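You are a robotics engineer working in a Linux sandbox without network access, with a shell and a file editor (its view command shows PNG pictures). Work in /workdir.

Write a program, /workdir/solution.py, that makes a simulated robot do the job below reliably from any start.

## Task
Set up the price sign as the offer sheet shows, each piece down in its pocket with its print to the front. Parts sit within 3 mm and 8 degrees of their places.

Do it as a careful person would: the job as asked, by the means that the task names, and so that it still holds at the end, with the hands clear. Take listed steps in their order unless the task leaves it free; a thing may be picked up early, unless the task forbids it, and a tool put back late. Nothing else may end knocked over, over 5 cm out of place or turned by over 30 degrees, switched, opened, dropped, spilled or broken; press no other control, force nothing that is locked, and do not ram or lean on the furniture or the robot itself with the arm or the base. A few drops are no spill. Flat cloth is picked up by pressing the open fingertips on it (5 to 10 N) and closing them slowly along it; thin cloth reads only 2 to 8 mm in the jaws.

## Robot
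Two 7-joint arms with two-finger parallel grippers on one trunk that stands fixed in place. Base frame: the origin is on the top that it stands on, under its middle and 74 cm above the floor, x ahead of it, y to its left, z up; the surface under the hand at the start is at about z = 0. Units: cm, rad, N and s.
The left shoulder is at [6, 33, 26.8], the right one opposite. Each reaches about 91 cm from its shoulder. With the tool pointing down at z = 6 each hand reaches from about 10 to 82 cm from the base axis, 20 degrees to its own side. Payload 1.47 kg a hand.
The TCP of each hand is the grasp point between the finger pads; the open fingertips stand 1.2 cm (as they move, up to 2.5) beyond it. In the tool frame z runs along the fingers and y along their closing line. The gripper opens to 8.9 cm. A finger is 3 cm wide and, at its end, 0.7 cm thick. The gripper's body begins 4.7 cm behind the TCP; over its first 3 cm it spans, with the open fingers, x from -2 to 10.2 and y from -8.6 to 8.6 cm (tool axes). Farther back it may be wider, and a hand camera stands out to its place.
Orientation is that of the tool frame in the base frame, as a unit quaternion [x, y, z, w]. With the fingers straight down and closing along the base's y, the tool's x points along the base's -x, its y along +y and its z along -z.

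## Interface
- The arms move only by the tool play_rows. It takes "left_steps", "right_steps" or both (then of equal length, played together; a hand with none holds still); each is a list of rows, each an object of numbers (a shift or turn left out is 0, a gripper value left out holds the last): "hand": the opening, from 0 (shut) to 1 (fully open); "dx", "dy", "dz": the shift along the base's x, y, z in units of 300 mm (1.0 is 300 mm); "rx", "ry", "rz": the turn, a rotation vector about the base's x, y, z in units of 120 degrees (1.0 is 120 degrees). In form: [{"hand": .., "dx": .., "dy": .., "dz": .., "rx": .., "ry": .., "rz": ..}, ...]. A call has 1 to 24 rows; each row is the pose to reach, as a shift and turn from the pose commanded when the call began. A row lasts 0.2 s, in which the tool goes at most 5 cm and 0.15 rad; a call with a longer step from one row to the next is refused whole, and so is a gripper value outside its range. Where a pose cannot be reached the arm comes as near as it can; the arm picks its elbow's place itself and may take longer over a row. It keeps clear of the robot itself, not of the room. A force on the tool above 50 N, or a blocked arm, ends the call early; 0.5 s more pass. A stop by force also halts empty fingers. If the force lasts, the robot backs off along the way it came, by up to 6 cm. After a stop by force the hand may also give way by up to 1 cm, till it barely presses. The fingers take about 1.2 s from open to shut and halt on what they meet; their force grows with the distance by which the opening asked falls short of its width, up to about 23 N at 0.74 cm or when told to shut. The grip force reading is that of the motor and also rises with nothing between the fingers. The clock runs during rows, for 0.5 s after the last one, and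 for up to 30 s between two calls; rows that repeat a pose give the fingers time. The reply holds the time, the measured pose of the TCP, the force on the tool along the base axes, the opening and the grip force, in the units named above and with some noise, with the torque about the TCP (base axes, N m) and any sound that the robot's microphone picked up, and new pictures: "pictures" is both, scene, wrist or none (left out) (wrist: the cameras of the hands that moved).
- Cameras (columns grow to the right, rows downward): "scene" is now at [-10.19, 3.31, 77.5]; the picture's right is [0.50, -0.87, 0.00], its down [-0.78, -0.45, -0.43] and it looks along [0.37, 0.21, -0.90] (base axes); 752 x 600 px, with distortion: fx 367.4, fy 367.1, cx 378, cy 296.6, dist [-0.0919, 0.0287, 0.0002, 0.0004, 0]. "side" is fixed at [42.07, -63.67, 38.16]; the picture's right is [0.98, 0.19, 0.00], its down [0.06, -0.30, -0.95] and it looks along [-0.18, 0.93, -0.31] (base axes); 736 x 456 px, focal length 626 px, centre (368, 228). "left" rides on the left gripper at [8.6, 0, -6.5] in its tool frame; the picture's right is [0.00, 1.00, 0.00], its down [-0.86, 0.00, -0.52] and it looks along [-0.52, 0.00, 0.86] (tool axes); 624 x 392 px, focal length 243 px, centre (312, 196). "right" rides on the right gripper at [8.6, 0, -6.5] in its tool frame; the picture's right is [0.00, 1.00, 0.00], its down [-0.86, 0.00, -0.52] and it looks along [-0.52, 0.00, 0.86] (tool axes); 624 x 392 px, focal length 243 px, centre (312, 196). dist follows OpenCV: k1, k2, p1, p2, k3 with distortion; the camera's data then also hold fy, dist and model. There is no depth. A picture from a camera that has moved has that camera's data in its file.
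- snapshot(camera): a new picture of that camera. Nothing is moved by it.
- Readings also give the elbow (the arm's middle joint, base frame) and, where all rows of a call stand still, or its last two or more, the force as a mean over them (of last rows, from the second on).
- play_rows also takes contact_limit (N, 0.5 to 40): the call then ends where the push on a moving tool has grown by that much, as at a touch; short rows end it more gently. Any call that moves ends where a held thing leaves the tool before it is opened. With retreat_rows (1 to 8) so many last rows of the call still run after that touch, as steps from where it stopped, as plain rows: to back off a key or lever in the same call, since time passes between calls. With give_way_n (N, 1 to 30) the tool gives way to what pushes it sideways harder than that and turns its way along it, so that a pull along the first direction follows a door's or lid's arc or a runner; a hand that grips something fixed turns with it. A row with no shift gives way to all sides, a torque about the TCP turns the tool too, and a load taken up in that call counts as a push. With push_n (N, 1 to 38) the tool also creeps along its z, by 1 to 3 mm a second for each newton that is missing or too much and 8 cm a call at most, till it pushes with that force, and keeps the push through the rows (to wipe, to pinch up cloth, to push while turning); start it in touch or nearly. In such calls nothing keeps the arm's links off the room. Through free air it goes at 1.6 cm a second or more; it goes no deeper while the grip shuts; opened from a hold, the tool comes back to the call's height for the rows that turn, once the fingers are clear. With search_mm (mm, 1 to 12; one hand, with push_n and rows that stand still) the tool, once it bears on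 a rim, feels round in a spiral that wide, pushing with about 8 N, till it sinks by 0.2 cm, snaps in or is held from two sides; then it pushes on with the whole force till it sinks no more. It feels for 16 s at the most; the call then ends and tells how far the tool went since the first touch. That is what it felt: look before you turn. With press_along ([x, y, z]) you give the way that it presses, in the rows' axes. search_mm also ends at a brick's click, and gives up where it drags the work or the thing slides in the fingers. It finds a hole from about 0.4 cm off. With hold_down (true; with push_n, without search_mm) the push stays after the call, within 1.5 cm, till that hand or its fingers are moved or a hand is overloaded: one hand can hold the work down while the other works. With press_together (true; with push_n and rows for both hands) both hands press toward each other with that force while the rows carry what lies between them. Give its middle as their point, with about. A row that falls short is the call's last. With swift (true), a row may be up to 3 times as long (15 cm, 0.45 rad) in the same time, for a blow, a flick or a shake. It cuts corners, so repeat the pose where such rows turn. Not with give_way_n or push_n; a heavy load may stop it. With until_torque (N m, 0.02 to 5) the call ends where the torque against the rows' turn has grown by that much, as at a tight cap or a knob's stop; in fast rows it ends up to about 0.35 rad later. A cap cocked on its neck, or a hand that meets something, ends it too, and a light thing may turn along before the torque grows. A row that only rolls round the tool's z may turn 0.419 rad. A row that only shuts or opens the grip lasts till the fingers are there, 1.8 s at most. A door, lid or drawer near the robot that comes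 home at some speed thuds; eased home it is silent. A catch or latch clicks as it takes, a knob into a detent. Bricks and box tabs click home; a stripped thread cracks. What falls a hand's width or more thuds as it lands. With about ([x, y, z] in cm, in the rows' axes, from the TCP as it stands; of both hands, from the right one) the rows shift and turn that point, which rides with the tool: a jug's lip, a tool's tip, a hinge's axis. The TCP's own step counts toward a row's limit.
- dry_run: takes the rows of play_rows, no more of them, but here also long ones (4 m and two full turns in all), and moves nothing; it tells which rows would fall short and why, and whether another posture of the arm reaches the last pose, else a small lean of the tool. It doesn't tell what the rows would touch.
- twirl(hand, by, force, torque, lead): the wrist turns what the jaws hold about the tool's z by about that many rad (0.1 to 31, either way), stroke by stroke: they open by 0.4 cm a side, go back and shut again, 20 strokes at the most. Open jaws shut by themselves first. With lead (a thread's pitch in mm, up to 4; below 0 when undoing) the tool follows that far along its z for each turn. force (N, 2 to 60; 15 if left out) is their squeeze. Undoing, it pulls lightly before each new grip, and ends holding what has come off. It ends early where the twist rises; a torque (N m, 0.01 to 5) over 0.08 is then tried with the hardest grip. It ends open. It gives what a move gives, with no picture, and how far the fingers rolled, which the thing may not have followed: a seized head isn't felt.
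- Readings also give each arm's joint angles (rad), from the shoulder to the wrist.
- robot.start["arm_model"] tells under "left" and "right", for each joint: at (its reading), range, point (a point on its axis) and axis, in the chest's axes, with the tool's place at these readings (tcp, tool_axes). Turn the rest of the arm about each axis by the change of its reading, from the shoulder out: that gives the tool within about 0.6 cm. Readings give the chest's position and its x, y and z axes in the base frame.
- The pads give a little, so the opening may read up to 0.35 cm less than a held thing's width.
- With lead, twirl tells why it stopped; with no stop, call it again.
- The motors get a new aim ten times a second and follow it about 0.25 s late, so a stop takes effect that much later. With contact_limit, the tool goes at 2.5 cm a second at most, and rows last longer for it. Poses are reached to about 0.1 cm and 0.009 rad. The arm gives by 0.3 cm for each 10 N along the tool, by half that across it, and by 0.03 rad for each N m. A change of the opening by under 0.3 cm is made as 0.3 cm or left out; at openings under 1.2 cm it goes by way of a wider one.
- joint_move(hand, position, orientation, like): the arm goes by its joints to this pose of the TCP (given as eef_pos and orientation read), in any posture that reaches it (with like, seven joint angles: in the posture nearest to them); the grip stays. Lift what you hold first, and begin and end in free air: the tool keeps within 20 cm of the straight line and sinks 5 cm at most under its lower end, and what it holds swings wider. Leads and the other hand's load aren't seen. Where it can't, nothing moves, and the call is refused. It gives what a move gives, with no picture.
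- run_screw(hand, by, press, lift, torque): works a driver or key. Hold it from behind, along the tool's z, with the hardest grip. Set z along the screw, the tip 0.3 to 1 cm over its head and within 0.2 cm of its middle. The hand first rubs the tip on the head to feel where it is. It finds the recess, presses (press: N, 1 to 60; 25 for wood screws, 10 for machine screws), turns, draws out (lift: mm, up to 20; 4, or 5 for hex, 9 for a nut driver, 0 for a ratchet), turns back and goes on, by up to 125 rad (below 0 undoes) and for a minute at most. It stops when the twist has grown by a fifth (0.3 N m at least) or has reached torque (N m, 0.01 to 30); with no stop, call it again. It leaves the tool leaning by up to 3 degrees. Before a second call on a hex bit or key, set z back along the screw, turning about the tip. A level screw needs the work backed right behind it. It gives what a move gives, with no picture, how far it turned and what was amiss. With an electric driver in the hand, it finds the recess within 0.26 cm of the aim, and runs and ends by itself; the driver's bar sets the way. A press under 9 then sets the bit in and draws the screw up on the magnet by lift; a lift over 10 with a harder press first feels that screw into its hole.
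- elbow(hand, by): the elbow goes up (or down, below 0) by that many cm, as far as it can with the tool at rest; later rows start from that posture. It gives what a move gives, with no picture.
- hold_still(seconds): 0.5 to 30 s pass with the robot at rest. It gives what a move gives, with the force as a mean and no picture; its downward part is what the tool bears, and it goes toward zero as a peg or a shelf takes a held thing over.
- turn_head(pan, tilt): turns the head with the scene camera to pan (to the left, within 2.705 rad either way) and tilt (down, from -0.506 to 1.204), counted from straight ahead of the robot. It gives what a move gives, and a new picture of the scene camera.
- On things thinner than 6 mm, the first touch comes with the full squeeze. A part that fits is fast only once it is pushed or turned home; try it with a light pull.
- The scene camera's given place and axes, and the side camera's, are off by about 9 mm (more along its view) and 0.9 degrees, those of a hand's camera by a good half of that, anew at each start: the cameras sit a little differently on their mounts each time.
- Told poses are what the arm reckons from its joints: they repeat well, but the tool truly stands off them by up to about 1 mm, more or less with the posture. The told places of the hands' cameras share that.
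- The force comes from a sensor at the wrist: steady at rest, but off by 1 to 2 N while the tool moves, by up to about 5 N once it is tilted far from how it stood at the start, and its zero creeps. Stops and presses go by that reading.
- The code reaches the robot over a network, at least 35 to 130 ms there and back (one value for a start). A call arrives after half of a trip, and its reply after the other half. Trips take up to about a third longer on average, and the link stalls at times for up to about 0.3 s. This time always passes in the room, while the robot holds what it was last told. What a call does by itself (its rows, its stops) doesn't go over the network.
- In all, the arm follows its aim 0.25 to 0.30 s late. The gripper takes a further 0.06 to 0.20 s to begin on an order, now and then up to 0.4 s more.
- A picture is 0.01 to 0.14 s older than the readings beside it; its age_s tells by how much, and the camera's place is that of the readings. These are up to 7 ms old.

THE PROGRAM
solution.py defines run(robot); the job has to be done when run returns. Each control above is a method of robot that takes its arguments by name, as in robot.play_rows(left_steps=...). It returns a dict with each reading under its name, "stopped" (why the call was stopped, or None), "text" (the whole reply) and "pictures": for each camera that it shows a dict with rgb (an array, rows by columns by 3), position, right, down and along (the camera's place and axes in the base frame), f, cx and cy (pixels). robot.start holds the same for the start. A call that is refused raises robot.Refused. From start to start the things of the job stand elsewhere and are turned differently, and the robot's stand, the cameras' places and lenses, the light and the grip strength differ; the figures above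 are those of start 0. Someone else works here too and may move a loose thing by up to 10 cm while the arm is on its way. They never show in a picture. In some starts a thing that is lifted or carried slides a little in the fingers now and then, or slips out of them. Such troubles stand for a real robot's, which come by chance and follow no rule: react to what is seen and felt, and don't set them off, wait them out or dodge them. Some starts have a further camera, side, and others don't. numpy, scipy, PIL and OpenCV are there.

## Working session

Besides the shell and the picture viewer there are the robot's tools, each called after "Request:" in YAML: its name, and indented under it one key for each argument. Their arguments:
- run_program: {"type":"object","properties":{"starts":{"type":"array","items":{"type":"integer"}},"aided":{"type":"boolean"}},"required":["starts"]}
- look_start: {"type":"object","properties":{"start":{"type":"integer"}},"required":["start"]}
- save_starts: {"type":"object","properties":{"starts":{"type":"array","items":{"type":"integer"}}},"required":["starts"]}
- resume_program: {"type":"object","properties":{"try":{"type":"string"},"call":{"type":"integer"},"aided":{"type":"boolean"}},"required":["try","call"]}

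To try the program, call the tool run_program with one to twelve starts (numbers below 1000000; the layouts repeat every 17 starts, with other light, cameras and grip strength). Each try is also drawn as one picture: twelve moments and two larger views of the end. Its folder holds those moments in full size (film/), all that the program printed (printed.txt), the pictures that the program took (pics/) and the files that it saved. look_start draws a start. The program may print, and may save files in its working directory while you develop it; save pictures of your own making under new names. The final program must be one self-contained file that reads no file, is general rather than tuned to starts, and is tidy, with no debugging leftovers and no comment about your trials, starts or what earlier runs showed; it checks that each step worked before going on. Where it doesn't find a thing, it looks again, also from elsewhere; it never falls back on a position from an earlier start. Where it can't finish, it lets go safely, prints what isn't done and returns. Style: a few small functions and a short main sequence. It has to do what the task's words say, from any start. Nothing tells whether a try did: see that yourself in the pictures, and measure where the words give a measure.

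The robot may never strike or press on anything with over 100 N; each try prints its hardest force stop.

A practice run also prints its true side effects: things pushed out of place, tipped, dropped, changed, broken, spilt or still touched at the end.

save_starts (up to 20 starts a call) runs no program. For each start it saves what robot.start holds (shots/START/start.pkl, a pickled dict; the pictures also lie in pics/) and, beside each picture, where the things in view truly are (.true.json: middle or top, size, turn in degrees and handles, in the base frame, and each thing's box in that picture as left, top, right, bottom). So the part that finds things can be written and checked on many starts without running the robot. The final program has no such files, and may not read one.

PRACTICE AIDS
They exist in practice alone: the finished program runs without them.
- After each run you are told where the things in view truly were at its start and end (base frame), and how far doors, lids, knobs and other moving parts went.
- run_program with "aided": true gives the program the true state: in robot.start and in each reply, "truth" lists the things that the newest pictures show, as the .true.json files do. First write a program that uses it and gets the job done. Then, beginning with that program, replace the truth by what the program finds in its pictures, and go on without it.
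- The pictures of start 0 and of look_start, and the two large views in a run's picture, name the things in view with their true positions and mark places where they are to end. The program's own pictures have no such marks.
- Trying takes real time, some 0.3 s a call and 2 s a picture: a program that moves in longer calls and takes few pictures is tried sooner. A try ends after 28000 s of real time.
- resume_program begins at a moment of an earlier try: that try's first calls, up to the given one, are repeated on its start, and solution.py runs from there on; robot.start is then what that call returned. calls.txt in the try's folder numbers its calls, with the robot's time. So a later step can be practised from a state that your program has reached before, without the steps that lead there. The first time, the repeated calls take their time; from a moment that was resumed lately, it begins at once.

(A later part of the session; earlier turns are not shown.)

```bash
cd /workdir && cat build.sh && wc -l src/*.py && cat src/a_geometry.py src/b_arm.py
```

```text
#!/bin/bash
cd /workdir; if [ "$1" = dev ]; then cat src/[a-y]*.py src/z_dev.py > solution.py; else cat src/[a-y]*.py > solution.py; fi; python3 -m py_compile solution.py && wc -l solution.py
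  128 src/a_geometry.py
  246 src/b_arm.py
  326 src/c_vision.py
  120 src/d_reading.py
  155 src/e_planning.py
  154 src/f_cell.py
  237 src/g_work.py
   72 src/z_dev.py
 1438 total
"""Set up the price sign as the offer sheet shows.

The hand cameras survey the table and read the sheet and the pieces; each piece is then carried to its
pocket, by way of the table if it has to be stood up or gripped anew. Lengths are in cm, angles in rad.
"""
import collections
import contextlib
import functools
import itertools
from dataclasses import dataclass, field, replace

import cv2
import numpy as np
from scipy import ndimage
from scipy.optimize import linear_sum_assignment
from scipy.spatial.transform import Rotation

X, Y, Z = np.eye(3)
CORNERS = np.array(list(itertools.product((-.5, .5), repeat=3)))
EDGES = np.array([pair for pair in itertools.combinations(CORNERS, 2) if (pair[0] != pair[1]).sum() == 1])


class Trouble(Exception):
    """A step did not work."""


# ---------------------------------------------------------------- geometry

def turn(vector):
    return cv2.Rodrigues(np.asarray(vector, float))[0]


def rotvec(matrix):
    return Rotation.from_matrix(matrix).as_rotvec()


def length(vectors):
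    return np.linalg.norm(vectors, axis=-1)


@dataclass(eq=False)
class Box:
    """A pose with a size; without a size it is just a pose."""
    p: np.ndarray = (0, 0, 0)
    R: np.ndarray = field(default_factory=lambda: np.eye(3))
    size: np.ndarray = (0, 0, 0)

    def __post_init__(self):
        self.p, self.size = np.array(self.p, float), np.array(self.size, float)

    def __matmul__(self, other):
        return replace(other, p=self.out(other.p), R=self.R @ other.R)

    def out(self, points):
        return points @ self.R.T + self.p

    def into(self, points):
        return (points - self.p) @ self.R

    def inverse(self):
        return Box(-self.p @ self.R, self.R.T)

    def shifted(self, by):
        return replace(self, p=self.p + by)

    def grown(self, by):
        return replace(self, size=self.size + 2 * by)

    def off(self, other):
        """The distance and the angle to another pose."""
        return length(self.p - other.p), length(rotvec(self.R @ other.R.T))

    def distance(self, points):
        """How far the points are from the box, negative inside."""
        d = abs(self.into(points)) - self.size / 2
        return length(d.clip(0)) + d.max(-1).clip(None, 0)

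    def surface(self, step=1.0):
        axes = [np.linspace(-.5, .5, int(np.ceil(s / step)) + 1) for s in self.size]
        grid = np.stack(np.meshgrid(*axes), -1).reshape(-1, 3)
        return self.out(grid[abs(grid).max(1) > .499] * self.size)


def upward(box):
    """The box's own axis that points up the most, with its sign."""
    return np.round(box.R[2] / abs(box.R[2]).max() * .5001)


def height(box):
    return abs(box.R[2]) @ box.size


def clearance(points, boxes, enough=3.0):
    """The least distance from the points to the boxes, but no more than enough."""
    low, high = points.min(0), points.max(0)
    middle, radius = (low + high) / 2, length(high - low) / 2
    gaps = abs(np.einsum("bi,bij->bj", middle - [b.p for b in boxes], [b.R for b in boxes])) - [b.size / 2 for b in boxes]
    near = np.flatnonzero(length(gaps.clip(0)) < radius + enough)
    return min([enough] + [boxes[i].distance(points).min() for i in near])


def hidden(eye, points, boxes):
    """Which points lie in or behind a box, as seen from the eye."""
    rays, covered = points - eye, np.zeros(len(points), bool)
    if not len(points) or not boxes:
        return covered
    middle, centres = rays.mean(0), np.array([b.p for b in boxes]) - eye
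    miss = length(centres - np.outer((centres @ middle / (middle @ middle)).clip(0, 1), middle))
    for i in np.flatnonzero(miss < length([b.size for b in boxes]) / 2 + length(rays - middle).max()):
        origin, half, along = boxes[i].into(eye)[:, None], boxes[i].size[:, None] / 2 - .02, (rays @ boxes[i].R).T + 1e-9
        a, b = (-half - origin) / along, (half - origin) / along
        covered |= np.minimum(a, b).max(0).clip(0) < np.maximum(a, b).min(0).clip(None, 1)
    return covered


# Pieces, stand and sheet share their axes: x to the reader's right, y away from the reader, z up.
THICK, HIGH = 1.4, 4.8
HEADER, PLATE, DIGIT = 17.0, 9.0, 3.2
TIERS = [Box((0, y, top / 2), size=(25, deep, top)) for y, deep, top in ((-4.1, 5, 1.6), (.9, 5, 5.8), (5, 3.2, 10))]
RIMS = [Box((0, y, z), size=(wide, 2.2, 1)) for y, z, wide in ((-5, 2.1, 24.2), (0, 6.3, 24.2), (5, 10.5, 18.2))]
POCKETS = [Box((x, y, floor + HIGH / 2), size=(long, THICK, HIGH)) for y, floor in ((-5, 1.6), (0, 5.8))
           for x, long in ((-7.05, PLATE), (.3, DIGIT), (5.53, DIGIT), (9.72, DIGIT))]
POCKETS += [Box((0, 5, 10 + HIGH / 2), size=(HEADER, THICK, HIGH))]
SHEET = [Box((0, -2.9, 13.25), turn(X * -.468), (42, .4, 29.7)), Box((0, 6.7, 13.25), turn(X * .22), (42, .4, 27)),
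         Box((0, 0, .2), size=(42, 19.3, .4))]
TABLE = Box((30, 0, -10), size=(300, 300, 20))
POST = [Box((0, 0, 4.8), turn(Z * a), (9.2, 3.8, 9.6)) for a in np.arange(4) * np.pi / 4]
POST += [Box((-2, 0, 10.8), size=(19.5, 5.2, 2.8)), Box((-8, 0, 44), turn(Y * -.25), (4, 4, 68))]


# ---------------------------------------------------------------- the arms

WIDE = 8.89
ALOFT = 31  # the robot may find its own way in a move by the joints, so these begin and end that high
PARKED = np.array([-1.5, -.7, 0, 2.3, 0, 1.5, 0])  # joint angles: folded up and turned outward
UNWOUND = np.array([9, 9, 9, 9, 9, 9, 2.9])  # bounds for the joint angles that keep the wrist from its stop,
EASY = np.array([9, 1.1, 9, 2.98, 1.8, 9, 2.9])  # and also the arm from lying low, folding tight or twisting
CAMERA = Box((8.6, 0, -6.5), turn(Y * -.542) @ turn(Z * np.pi / 2))
HAND = [Box((0, 0, -6.3), size=(5, 11.4, 3.2)), Box((0, 0, -11.5), size=(7, 10.6, 7.2)),
        Box((-4.2, 0, -10.2), size=(2.4, 2.8, 4.4)), Box((9.4, 0, -8.4), size=(3.4, 3.2, 3.8)),
        Box((6, 0, -10.5), turn(Y * -.6), (5.4, 1.4, 1.4))]


def tool_axes(heading, lean=0.0):
    """Fingers down, the hand camera looking along heading, the fingers leant that way by lean."""
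    return turn(Z * heading) @ turn(Y * -lean) @ np.diag([-1., 1, -1])


def fingertip(opening):
    """How far the fingertips stand beyond the TCP."""
    return np.sqrt(5.5 ** 2 - (opening / 2 - .9) ** 2) - 3.02


def fingers(opening):
    boxes = []
    for side in (-1, 1):
        tip = np.array([0, side * opening / 2, fingertip(opening)])
        boxes += [Box(tip + (0, side * .35, -.45), size=(3, .7, .9)), Box(tip + (0, side * .7, -2.65), size=(3.1, 1.4, 3.7)),
                  Box(tip + (0, side * 2.9, -6.35), turn(X * side * -.68), (2.6, 4.8, 1.4))]
    return boxes


@functools.cache
def hand_points(opening):
    return np.vstack([box.surface(.8) for box in fingers(opening)] + [box.surface(1.6) for box in HAND])


class Arm:
    """One arm: its kinematics, its last readings and its moves."""

    def __init__(self, robot, name):
        self.robot, self.name, self.reading = robot, name, robot.start
        model = robot.start["arm_model"][name]
        chest = Box(robot.start["chest position"], np.array(robot.start["chest axes"]).T)
        self.at, self.points = np.array(model["at"]), chest.out(np.array(model["point"]))
        self.axes = np.array(model["axis"]) @ chest.R.T
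        self.low, self.high = np.array(model["range"]).T + [[.06], [-.06]]
        self.low[1] = -1.1  # leant farther back, the arm folds onto itself
        self.home = chest @ Box(model["tcp"], turn(rotvec(np.array(model["tool_axes"]).T)))
        self.base, self.side = self.points[0] * (1, 1, 0), np.sign(self.points[0, 1])
        self.column = [Box(self.base + Z * 16, turn(Z * a), (11, 4.6, 32)) for a in np.arange(4) * np.pi / 4]
        self.column += [Box(self.base + (-2, 0, 1), size=(17, 12.6, 2))]
        self.mount = np.zeros(6)  # how its camera's true shift and turn differ from the told ones
        self.table_colour = None

    def read(self, key):
        return np.array(self.reading[f"{self.name}_{key}"], float)

    @property
    def pose(self):
        return Box(self.read("eef_pos"), Rotation.from_quat(self.read("orientation")).as_matrix())

    @property
    def joints(self):
        return self.read("joint angles")

    @property
    def opening(self):
        return round(float(self.read("grip_width")), 1)

    def forward(self, q):
        """The tool's pose, and a point and the axis of each joint."""
        R, t, points, axes = np.eye(3), np.zeros(3), [], []
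        for point, axis, angle in zip(self.points, self.axes, q - self.at):
            points.append(R @ point + t)
            axes.append(R @ axis)
            R = R @ turn(axis * angle)
            t = points[-1] - R @ point
        return Box(R @ self.home.p + t, R @ self.home.R), np.array(points), np.array(axes)

    def solve(self, goal, q, free_wrist=False):
        """The joint angles near q that reach the goal, or None."""
        for step in range(25):
            tool, points, axes = self.forward(q)
            error = np.r_[goal.p - tool.p, 20 * cv2.Rodrigues(goal.R @ tool.R.T)[0].ravel()]
            if length(error) < .05:
                return q
            J = np.vstack([np.cross(axes, tool.p - points).T, 20 * axes.T])
            for _ in range(2):
                d = J.T @ np.linalg.solve(J @ J.T + .3 * np.eye(6), error)
                J = J * ~((q <= self.low) & (d < 0) | (q >= self.high) & (d > 0))
            q = q + d / max(1, abs(d).max() / .4)
            if free_wrist and step < 8:
                q[6] = (q[6] + np.pi) % (2 * np.pi) - np.pi
            q = q.clip(self.low, self.high)
        return None

    def postures(self, goal, boxes):
        """Joint angles that reach the goal with the links clear of the boxes, the plainest first."""
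        away = goal.out(Z * -20) - self.base
        for swivel, wrist in ((0, 0), (.6, 0), (-.6, 0), (0, 1.5), (0, -1.5), (0, 2.8), (0, -2.8)):
            q = np.array([np.arctan2(away[1], away[0]) * self.axes[0, 2] - swivel, -.2, swivel, 2.3, wrist, np.cos(wrist), 0])
            tool, _, axes = self.forward(q)
            q[6] = np.arctan2(np.cross(tool.R[:, 0], goal.R[:, 0]) @ axes[6], tool.R[:, 0] @ goal.R[:, 0])
            q = self.solve(goal, q, free_wrist=True)
            if q is not None and self.link_room(q, boxes) > 0:
                yield q

    def skeleton(self, q):
        """The bends of the arm from the shoulder to the hand, and the axis that each link swings about."""
        tool, points, axes = self.forward(q)
        forearm = points[4] + axes[4] * ((points[3] - points[4]) @ axes[4])
        return [*points[1:4], forearm, points[4], tool.out(Z * -24.7), tool.out(Z * -17)], axes[[1, 3, 3, 3, 5, 5]]

    def link_room(self, q, boxes):
        """How far the links stay from the boxes, and the wrist from the arm's own column and shoulder."""
        bends, _ = self.skeleton(q)
        links = np.vstack([np.linspace(a, b, n + 1)[1:] for a, b, n in zip(bends, bends[1:], (6, 1, 2, 7, 2, 2))])
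        boxes = [box for box in boxes if box not in self.column]
        return min(clearance(links[1:-4], boxes, 9) - 6.5, clearance(links[-4:], boxes + self.column, 7) - 4.6,
                   length(links[-5:] - bends[0]).min() - 13)

    def boxes(self, q, opening):
        """The arm above its column and its hand, in boxes."""
        bends, axes = self.skeleton(q)
        boxes = [Box(bends[0], turn(self.axes[0] * q[0]), (12, 23, 12))]
        for a, b, axis, wide in zip(bends, bends[1:], axes, (13, 13, 13, 11, 11, 8)):
            along = (b - a) / length(b - a)
            across = np.cross(axis, along) / length(np.cross(axis, along))
            boxes.append(Box((a + b) / 2, np.c_[across, np.cross(along, across), along], (9, wide, length(b - a) + 8)))
        tool = self.forward(q)[0]
        return boxes + [tool @ box for box in HAND + fingers(opening)]

    def call(self, control, **arguments):
        """Run a control; raises Trouble if it is refused, else returns why it was stopped, or None."""
        try:
            self.reading = getattr(self.robot, control)(**arguments)
        except self.robot.Refused as refusal:
            raise Trouble(f"{control} was refused: {refusal}") from None
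        return self.reading["stopped"]

    def rows(self, poses):
        """The poses as rows, counted from where the tool stands."""
        here, rows, spin = self.pose, [], np.zeros(3)
        for pose in poses:
            short = rotvec(pose.R @ here.R.T)
            spin = min(short, short * (1 - 2 * np.pi / max(length(short), 1e-6)), key=lambda v: length(v - spin))
            values = np.r_[(pose.p - here.p) / 30, spin / np.radians(120)]
            rows.append(dict(zip(("dx", "dy", "dz", "rx", "ry", "rz"), values.tolist())))
        return {f"{self.name}_steps": rows}

    def reaches(self, path):
        return "fall short" not in self.robot.dry_run(**self.rows(path))["text"]

    def follow(self, path, step=3.0, **options):
        """Move straight through the poses; returns why the move was stopped, or None."""
        poses = subdivide([self.pose, *path], step, .13)
        for first in range(0, len(poses), 24):
            stopped = self.call("play_rows", **self.rows(poses[first:first + 24]), **options)
            if stopped:
                return stopped
        return None

    def move(self, path, step=3.0, **options):
        stopped = self.follow(path, step, **options)
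        if not stopped and .3 < self.pose.off(path[-1])[0] < 2:
            stopped = self.follow(path[-1:], step, **options)
        if stopped or self.pose.off(path[-1])[0] > .5:
            raise Trouble(f"the {self.name} arm was stopped: {stopped or 'it fell short'}")

    def grip(self, opening):
        self.call("play_rows", **{f"{self.name}_steps": [{"hand": opening / WIDE}]})

    def swing(self, q):
        """Move by the joints to q, in stretches so short that they need no detour; tells whether the robot took that posture."""
        track = np.array([self.forward(step)[0].p for step in np.linspace(self.joints, q, 9)])
        if length(track - np.linspace(track[0], track[-1], 9)).max() > 12 or track[:, 2].min() < track[[0, -1], 2].min() - 3:
            return self.swing((self.joints + q) / 2) and self.swing(q)
        goal = self.forward(q)[0]
        try:
            stopped = self.call("joint_move", hand=self.name, position=goal.p.tolist(), like=q.tolist(),
                                orientation=Rotation.from_matrix(goal.R).as_quat().tolist())
        except Trouble:
            return False
        if stopped:
            raise Trouble(f"the {self.name} arm was stopped: {stopped}")
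        return abs(self.joints - q).max() < .5

    def room(self, q, boxes):
        """How much room the links and the empty hand have to spare in that posture."""
        return min(self.link_room(q, boxes) + 1, clearance(self.forward(q)[0].out(hand_points(self.opening)), boxes) - .8)

    def aloft(self, q, boxes):
        """The poses by which the hand rises from the posture q, as far as it needs to or can, and the posture at the top."""
        pose = self.forward(q)[0]
        outward = (pose.p - self.base) * (1, 1, 0) / length((pose.p - self.base)[:2])
        for way in (Z * 3, Z * 3 + outward * 2, Z * 3 - outward * 2) * bool(pose.p[2] < ALOFT):
            higher = self.solve(pose.shifted(way), q)
            if higher is not None and abs(higher - q).max() < .4 and self.room(higher, boxes) > min(0, self.room(q, boxes) - .1):
                poses, top = self.aloft(higher, boxes)
                return [pose] + poses, top
        return [pose], q

    def detour(self, q, boxes, tried):
        """Postures that lead to q clear of the boxes and the table, by a way not yet tried; None if there are none."""
        here, boxes = self.joints, boxes + [TABLE.shifted(Z * HIGH)]
        least = min(0, self.room(here, boxes) - .1)
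        for shares in [shares for shares in ((), (.5,), (0,), (1,), (0, 1)) if shares not in tried]:
            between = [here + (q - here) * share for share in shares]
            ways = [np.r_[way[0] + .7 * way[2], -.5, 0, 2.1, way[4:]] for way in between] + [q]
            steps = [step for a, b in zip([here] + ways, ways) for step in np.linspace(a, b, int(abs(b - a).max() / .08) + 2)]
            if all(self.room(step, boxes) > least * (index < 4) for index, step in enumerate(steps)):
                tried.append(shares)
                return ways
        return None

    def travel(self, q, boxes, goal=None):
        """Take the empty hand up, over by the joints and down to the goal, in about the posture q; tells whether it could."""
        (up, _), (down, above), tried = self.aloft(self.joints, boxes), self.aloft(q, boxes), []
        if len(up) > 1 and self.reaches(up):
            self.move(up)
        while (ways := self.detour(above, boxes, tried)) and len(tried) <= 3:
            if all(map(self.swing, ways)):
                down = down[-2:0:-1] + [goal or down[0]]
                return len(down) == 1 and self.pose.off(down[0])[0] < 1 or self.reaches(down) and not self.follow(down)
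        return False

    def can_follow(self, q, path, boxes, bounds=UNWOUND):
        """Whether the arm, starting from q, gets through the poses with its links clear and its joints within the bounds."""
        for pose in subdivide(path, 5, .25):
            last, q = q, self.solve(pose, q)
            if q is None or np.any(abs(q) > bounds) or abs(q - last).max() > .8 or self.link_room(q, boxes) < 0:
                return False
        return True


def subdivide(path, step, angle):
    """The poses after the first along the straight lines of the path, at most step and angle apart."""
    poses = []
    for a, b in zip(path, path[1:]):
        spin = rotvec(b.R @ a.R.T)
        count = int(max(length(b.p - a.p) / step, length(spin) / angle)) + 1
        poses += [Box(a.p + (b.p - a.p) * s, turn(spin * s) @ a.R) for s in np.arange(1, count + 1) / count]
    return poses
```

```bash
cd /workdir && cat src/f_cell.py src/g_work.py
```

```text
# ---------------------------------------------------------------- the work cell

# Where the left hand looks from: TCP, heading and lean in degrees. The right hand takes the mirror images.
SURVEY = [((47, 53, 33), -120, 0), ((46, 42, 33), -150, 20), ((50, 28, 38), 165, 5), ((33, 30, 33), 150, 10),
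          ((37, 20, 33), 0, 35), ((15, 5, 33), 30, -5), ((12, 57, 33), -60, 10)]
UNSEEN = [TABLE.shifted(Z * 18), Box((90, 0, 0), size=(64, 300, 58))]  # kept clear of until the table is surveyed


def fences(table):
    """Boxes for what may stand behind the table and beside it."""
    beside = [Box(table.p + Y * side * (table.size[1] / 2 + 64), size=(300, 100, 56)) for side in (-1, 1)]
    return beside + [Box(table.p + X * (table.size[0] / 2 + 54), size=(100, 300, 300))]


class Cell:
    """Both arms and what is known of the things on the table."""

    def __init__(self, robot):
        self.arms = [Arm(robot, name) for name in ("left", "right")]
        self.random = np.random.default_rng(0)
        self.posts = POST + self.arms[0].column + self.arms[1].column
        self.table, self.sheet, self.stand, self.pieces, self.views = None, None, None, [], []
        self.fences = UNSEEN
        self.variety = 0  # from 0 to 1: how far to depart from the usual ways, as a job fails again and again
        self.homes, self.stopovers = [], []  # where the pieces stood at first, and where pieces have been set aside

    def other(self, arm):
        return self.arms[arm is self.arms[0]]

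    def things(self, but=None):
        return parts_of(thing for thing in (self.sheet, self.stand, *self.pieces) if thing and thing is not but)

    def has_set_aside(self, piece):
        return any(length(piece.p - stopover.p) < 2 for stopover in self.stopovers)

    def obstacles(self, arm, but=None):
        """What the arm has to keep clear of while the other one is parked."""
        return [TABLE] + self.posts + self.things(but) + self.other(arm).boxes(PARKED, WIDE) + self.fences

    def park(self, arm):
        """Fold the arm away; out of an awkward posture, by way of a raised one picked at random."""
        other = self.other(arm)
        boxes = self.obstacles(arm) + other.boxes(other.joints, other.opening)
        for _ in range(5):
            if abs(arm.joints - PARKED).max() < .2 or arm.travel(PARKED, boxes) and abs(arm.joints - PARKED).max() < .2:
                return
            strays = self.random.normal(arm.joints, .4, (50, 7)).clip(arm.low, arm.high)
            for q in itertools.islice((q for q in strays if arm.forward(q)[0].p[2] > ALOFT and arm.detour(q, boxes, [])), 1):
                arm.travel(q, boxes)
        raise Trouble(f"the {arm.name} arm finds no way to park")

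    def go(self, arm, goal, postures=None):
        """Bring the arm's empty hand to the goal; tells whether it could."""
        boxes = self.obstacles(arm)
        if clearance(goal.out(hand_points(arm.opening)), boxes) < 1:
            return False
        for q in itertools.islice(postures or arm.postures(goal, boxes), 2):
            self.park(self.other(arm))
            if arm.travel(q, boxes, goal):
                return True
        return False

    def look(self, arm):
        picture, other = arm.robot.snapshot(camera=arm.name)["pictures"][arm.name], self.other(arm)
        blinds = self.posts + other.boxes(other.joints, other.opening) + arm.boxes(arm.joints, WIDE)[:5]
        return View(arm, picture, blinds + [arm.pose @ box for box in fingers(arm.opening)])

    def look_round(self, jitter):
        """Take new pictures all round with both hands; with jitter, from somewhat different places."""
        self.views = []
        for arm in self.arms:
            arm.grip(WIDE)
            for place, heading, lean in SURVEY:
                shift, spin = self.random.uniform(-1, 1, 3) * (4, 4, 0), self.random.uniform(-20, 20)
                R = tool_axes(np.radians(heading * arm.side + spin * jitter), np.radians(lean))
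                if self.go(arm, Box(np.array(place) * (1, arm.side, 1) + shift * jitter, R)):
                    self.views.append(self.look(arm))
            views = [view for view in self.views if view.arm is arm]
            if len(views) < 3:
                self.park(arm)
                raise Trouble(f"the {arm.name} hand cannot get a view of the table")
            arm.table_colour = table_colour(views)

    def look_at(self, face, boxes):
        """Take a picture of the face from the best place within reach that the boxes leave a view from, if there is one."""
        arms = sorted(self.arms, key=lambda arm: length(arm.base - face.p))
        points, places = print_points(face, boxes), []
        for heading, lean, distance in itertools.product(np.radians(range(0, 360, 15)), np.radians((40, 25, 10, -5)), (17, 22, 28)):
            R = tool_axes(heading, lean)
            eye = face.p - R @ CAMERA.R @ (0, -.22, .975) * distance
            sharp = sharpness(eye, self.views[0].f, face)
            goal = Box(eye - R @ CAMERA.p, R)
            if (sharp > SHARP + .3 and min(length(view.camera.p - eye) for view in self.views) > 4
                    and clearance(goal.out(hand_points(WIDE)), self.posts + boxes) > 2.5):
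                places.append((min(sharp, 6) + distance / 40 + sharp / 20, eye, goal))
        for _, eye, goal in sorted(places, key=lambda place: -place[0]):
            for arm in arms if hidden(eye, points, self.posts + boxes).mean() < .05 else []:
                if length(goal.p - arm.base) < 65 and self.go(arm, goal):
                    self.views.append(self.look(arm))
                    return

    def read(self, piece):
        """Read the piece's colour and print, and turn its axes so that the print is in front and the right way up."""
        boxes = self.things(piece)
        piece.colour, piece.glyph = colour_of(piece, self.views, boxes), None
        piece.R = piece.R @ turn(Y * np.pi * (piece.R[2, 2] < 0))
        faces = [replace(piece, R=piece.R @ turn(Z * angle)) for angle in (0, np.pi)]
        for face in sorted(faces, key=lambda face: -read_face(face, self.views, boxes)[1]):
            if read_face(face, self.views, boxes)[0] < SHARP:
                self.look_at(face, boxes)
            sharp, contrast, glyph, rise = read_face(face, self.views, boxes)
            if sharp > SHARP - 1 and contrast > .3 and glyph is not None:
                upright = rise + 1.5 * face.R[2, 2] > 0
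                piece.R, piece.glyph = (face.R, glyph) if upright else (face.R @ turn(Y * np.pi), glyph[::-1, ::-1])
                return

    def find_all(self):
        """Find the pieces, keeping what is read of those that have not moved, and look closer where there is doubt."""
        boxes, looked = self.sheet.parts() + self.posts, []
        known = still_there([piece for piece in self.pieces if piece.glyph is not None], self.views, boxes + self.stand.parts())
        while True:
            self.pieces, doubts = find_pieces(known, self.views, self.stand, boxes, self.random)
            doubts += [self.stand.out(self.random.uniform((-11, -8, 6), (11, 8, 6)))] * (len(self.pieces) < len(self.homes))
            doubts = [place for place in doubts if all(length(place - other) > 8 for other in looked)]
            if not doubts or len(looked) == 2:
                return
            looked.append(doubts[0])
            for angle, tilt in zip(np.radians(range(30, 360, 60)), (-1.3, -.8) * 3):
                face = Box(doubts[0], self.stand.R @ turn(Z * angle) @ turn(X * tilt), (1, 3, 1))
                self.look_at(face, parts_of([self.sheet, self.stand]))

    def survey(self, jitter):
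        """Find everything anew and read the pieces that are not where they were; gives what the sheet wants in each pocket."""
        self.look_round(jitter)
        self.table, self.sheet = find_table(self.views), find_sheet(self.sheet, self.views)
        self.stand = find_stand(self.stand, self.views, self.sheet, self.pieces, self.arms)
        self.sheet, self.fences = find_sheet(self.sheet, self.views), fences(self.table)
        self.find_all()
        unread = [piece for piece in self.pieces if piece.glyph is None]
        for _ in range(2):
            for piece in unread:
                self.read(piece)
            fit([self.stand, *self.pieces], self.views, self.sheet.parts(), NEAR[1:], self.arms)
        return read_sheet(self.sheet, self.stand, self.views, self.things(self.sheet))

    def confirm(self, view, thing):
        """Make sure that the view shows the thing where it should be, and no piece near it gone."""
        share, count = support(thing, [view], self.things(thing))
        if count > 8 and share < (.2 if thing is self.stand else .45) * (1 - 2 * self.variety):
            raise Trouble(f"{'the stand' if thing is self.stand else 'a piece'} is not where it should be")
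        if self.variety < .7 and any(is_gone(piece, view, self.things(piece)) for piece in self.pieces):
            raise Trouble("a piece has been moved")


# ---------------------------------------------------------------- moving a piece

SHORT = .75  # a piece that comes to bear farther above its place than this is not down


def holds(arm, grasp):
    return abs(arm.opening - grasp.width) < .4


def take(cell, arm, piece, grasp):
    """Look at the piece from close by, come down over it and grip it."""
    arm.grip(grasp.opening)
    arm.move([over(piece @ grasp.meet, piece, 2.3)])
    view, surveyed = cell.look(arm), replace(piece)
    fit([piece], cell.views + [view], cell.things(piece))
    cell.confirm(view, piece)
    if piece.off(surveyed)[0] > .7:
        raise Trouble("a piece has been shifted")
    pick = piece @ grasp.meet
    arm.move([over(pick, piece, 1), pick], 1, contact_limit=6)
    arm.grip(0)
    if not holds(arm, grasp):
        arm.grip(grasp.opening)
        raise Trouble("the fingers did not close on the piece")


def lower(arm, place, force):
    """Come down to the pose, or until the held piece bears with that force; tells whether it got there."""
    arm.follow([place.shifted(Z * 2), place.shifted(Z * -.1)], .3, contact_limit=force)
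    if arm.opening < THICK / 2:
        raise Trouble("the piece has slipped out")
    return arm.pose.p[2] < place.p[2] + SHORT


def insert(cell, arm, place):
    """Set the held piece into its pocket; if it bears too early, feel whether it is on the rim or between the walls."""
    cell.confirm(cell.look(arm), cell.stand)
    if not lower(arm, place, 13):
        felt = arm.follow([arm.pose], push_n=10, search_mm=3.5, press_along=[0, 0, -1]) or ""
        if arm.pose.p[2] > place.p[2] + SHORT and "two sides" not in felt:
            raise Trouble("a piece does not go down into its pocket")
        arm.grip(arm.opening + 1)
        raise Trouble("feeling for a pocket may have shifted the stand")


def carry(cell, arm, piece, grasp, path, goal):
    """Carry the held piece along the path and set it down at the goal, or else back where it was."""
    pick, place, origin = arm.pose, goal @ grasp.hold, replace(piece)
    try:
        arm.move(path)
        piece.p, piece.R = goal.p + Z * ABOVE, goal.R
        if cell.stand.distance(goal.p * (1, 1, 0)) < 0:
            insert(cell, arm, place)
            piece.p, piece.freedom = goal.p, LOOSE
        else:
            lower(arm, place, 5)
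            piece.p, piece.freedom = goal.p, RESTING
    except Trouble:
        piece.p, piece.R = origin.p, origin.R
        if holds(arm, grasp):
            reached = np.argmin([sum(arm.pose.off(pose)) for pose in path])
            arm.move(path[reached::-1])
            lower(arm, pick, 5)
        raise


def transfer(cell, planner, ways):
    """Move the planner's piece in the first of the ways that the robot agrees to; gives the goal of that way, or None."""
    piece = planner.piece
    for goal, arm, grasp, q, path in itertools.islice(ways, 8):
        pick, place = piece @ grasp.meet, goal @ grasp.hold
        if not cell.go(arm, over(pick, piece, 8), [q]):
            planner.failures[arm, grasp.style] = np.inf
        elif arm.can_follow(arm.joints, [arm.pose, pick, *path, place], planner.boxes[arm], np.inf) and arm.reaches([pick, *path, place]):
            glyph, piece.glyph = piece.glyph, None  # unless all goes well, it has to be found and read anew
            try:
                take(cell, arm, piece, grasp)
                carry(cell, arm, piece, grasp, path, goal)
            finally:
                arm.grip(max(arm.opening, grasp.width + 1))
                arm.move([arm.pose.shifted(Z * (height(piece) + 5))])
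            cell.confirm(cell.look(arm), piece)
            piece.glyph = glyph
            return goal
    return None


def press_and_pull(arm, path):
    """Pull in short steps, and no farther than until the fingers sink off the piece or it catches on something."""
    arm.grip(0)
    arm.move([path[1].shifted(Z * 3)])
    try:
        arm.follow([path[1].shifted(-Z)], .3, contact_limit=3)
        touch = arm.pose
        for pose in subdivide(path[1:3], 2, 1):
            arm.follow([pose.shifted(Z * (arm.pose.p - pose.p))], .5, push_n=3, press_along=[0, 0, -1])
            if arm.pose.p[2] < touch.p[2] - .6 or length(arm.read("force")[:2]) > 6:
                break
    finally:
        arm.move([arm.pose.shifted(Z * 10)])


def drag(cell, piece):
    """Slide a piece that the fingers cannot get round to a freer place; tells whether there was a way."""
    for arm in sorted(cell.arms, key=lambda arm: length(arm.base - piece.p)):
        boxes = cell.obstacles(arm, piece)
        for path in itertools.islice(pulls(piece, cell.stand.R, boxes, cell.things(piece) + cell.posts), 40):
            postures = [q for q in arm.postures(path[0], boxes) if arm.can_follow(q, path, boxes)]
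            if postures and cell.go(arm, path[0], postures) and arm.reaches(path):
                cell.confirm(cell.look(arm), piece)
                press_and_pull(arm, path)
                return True
    return False


def free_spots(cell, piece, boxes):
    """A few places on the table away from the boxes, not far from the piece and the stand: roomy ones, then near ones."""
    spots = np.mgrid[20:51:6, -54:55:6, :1].reshape(3, -1).T
    reach, room = np.min([length(spots - arm.base) for arm in cell.arms], 0), np.min([box.distance(spots) for box in boxes], 0)
    usable = (reach > 25) & (room > 5) & (abs(spots - cell.table.p) < cell.table.size / 2 - 12)[:, 1]
    costs = length(spots - piece.p) + length(spots - cell.stand.p) / 2 + cell.random.uniform(0, 10, len(spots))
    roomy, near = (np.argsort((costs - weight * room.clip(None, 9 + piece.size[0] / 2))[usable]) for weight in (6, 1))
    return spots[usable][list(dict.fromkeys([*roomy[:2], *near[:2], *roomy[2:4]]))]


def better_tops(piece, read=True):
    """The piece's axes that, turned up, bring it nearer to standing upright; unread print gets to see the light first."""
    _, flat, upright = upward(piece)
    if flat and not read:
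        return [X, -X, Z, -Z]
    return [Z] * bool(upright == 0) + [X, -X] * bool(flat or upright < 0)


def resting_poses(piece, top, spots):
    for spot, yaw in itertools.product(spots, np.radians((-90, 0, 180, 90, -45, -135, 45, 135))):
        pose = Thing(spot, turn(Z * yaw) @ turn(np.cross(top, Z) * np.pi / 2 + Y * np.pi * (top[2] < 0)), piece.size)
        yield pose.shifted(Z * (height(pose) / 2 - spot[2]))


def set_aside(cell, piece, keep_clear):
    """Put the piece on a free spot, nearer to upright if it can be, and so that it can be turned on from there."""
    @functools.cache
    def leads_on(stopover):
        tops, planner = better_tops(stopover), Planner(cell, piece, stopover)
        return not tops or any(any(planner.ways(resting_poses(piece, top, [stopover.p]))) for top in tops)

    boxes = cell.things(piece) + cell.posts + [box.grown(3) for box in keep_clear]
    spots, planner = free_spots(cell, piece, boxes), Planner(cell, piece, piece)
    stopovers = ([pose for pose in resting_poses(piece, top, spots) if clearance(pose.surface(), boxes) > 2.5]
                 for top in better_tops(piece, piece.glyph is not None) + [upward(piece)])
    stopover = transfer(cell, planner, (way for goals in stopovers for way in planner.ways(goals) if leads_on(way[0])))
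    cell.stopovers += [stopover] * bool(stopover)
    return bool(stopover)


def bring(cell, piece, goal):
    """Move the piece to the goal, or else take one step toward that; tells whether it got there."""
    others = [other for other in cell.pieces if other is not piece]
    in_the_way = [other for other in others if clearance(other.surface(), [goal]) < .2]
    fit_to_go = piece.glyph is not None and piece.freedom is RESTING and not in_the_way
    planner = Planner(cell, piece, piece)
    if fit_to_go and transfer(cell, planner, planner.ways([goal])):
        return True
    ready = fit_to_go and upward(piece)[2] > 0 and cell.has_set_aside(piece)
    mover, hemmed = (in_the_way + [piece])[0], (goal if ready else (in_the_way + [piece])[0]).shifted(Z * 3)
    if not ready and (set_aside(cell, mover, [goal]) or mover.freedom is RESTING and drag(cell, mover)):
        return False
    gaps = {other: clearance(other.surface(), [hemmed], 9) for other in others if other is not mover}
    for other in sorted(gaps, key=lambda other: gaps[other] + cell.random.uniform(0, 4 * cell.variety))[:3]:
        if gaps[other] < 3 + 6 * cell.variety and set_aside(cell, other, [goal, piece]):
            return False
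    if ready or not drag(cell, mover):
        raise Trouble("there is no way to take a piece")
    return False


# ---------------------------------------------------------------- the job

SURVEYS, TRIES = 60, 24  # the most in all, and the most in a row for one piece


def is_seated(piece, pocket):
    """Whether the piece is down on the pocket's floor, between its walls, upright and with its print to the front."""
    if piece is None or piece.glyph is None:
        return False
    return np.all(abs(pocket.into(piece.p)) < (.5, .5, .3)) and piece.off(pocket)[1] < np.radians(8)


def is_upset(cell, piece, home):
    """Whether a spare piece has been knocked over, spun round or set aside; one that someone else has moved is left alone."""
    distance, angle = piece.off(home)
    spun = distance < 3 and angle > np.radians(25) and piece.glyph is not None and home.glyph is not None
    return spun or upward(piece)[2] < 1 or cell.has_set_aside(piece)


def open_jobs(cell, wanted):
    """The piece and its goal for each thing still to do: the pockets from the lowest row up, then the spare pieces."""
    cell.homes = cell.homes or [replace(piece) for piece in cell.pieces]
    chosen = match(wanted, cell.pieces)
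    spares = match(cell.homes, [piece for piece in cell.pieces if piece not in chosen])
    jobs = {f"filling pocket {number} from the lower left": (piece, pocket)
            for number, (piece, pocket) in enumerate(zip(chosen, wanted), 1) if not is_seated(piece, pocket)}
    return jobs | {f"putting back the spare piece at {home.p[:2].round()}": (piece, home)
                   for piece, home in zip(spares, cell.homes) if piece and is_upset(cell, piece, home)}


def work(cell, jobs, tries):
    """Do the jobs in turn, the one last begun first, until one of them calls for a new survey."""
    for name, (piece, goal) in sorted(jobs.items(), key=lambda job: -tries[job[0]]):
        if tries[name] < TRIES:
            cell.variety = min(tries[name] / 10, 1)
            tries[name] += 1
            if piece is None:
                tries[name] += 2
                cell.pieces = [other for other in cell.pieces if any(is_seated(other, cell.stand @ pocket) for pocket in POCKETS)]
                raise Trouble(f"no piece is to be seen for {name}")
            if not bring(cell, piece, goal):
                return
            del tries[name]


def run(robot):
    cell, tries, jobs = Cell(robot), collections.Counter(), {"surveying the table": None}
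    for survey in range(SURVEYS):
        try:
            jobs = open_jobs(cell, cell.survey(jitter=survey > 0))
            if all(tries[name] >= TRIES for name in jobs):
                break
            work(cell, jobs, tries)
        except Trouble as trouble:
            print(f"Looking again, as {trouble}.")
    for arm in cell.arms:
        with contextlib.suppress(Trouble):
            cell.park(arm)
    print(f"Not done: {'; '.join(jobs)}." if jobs else "The sign is set up.")
```

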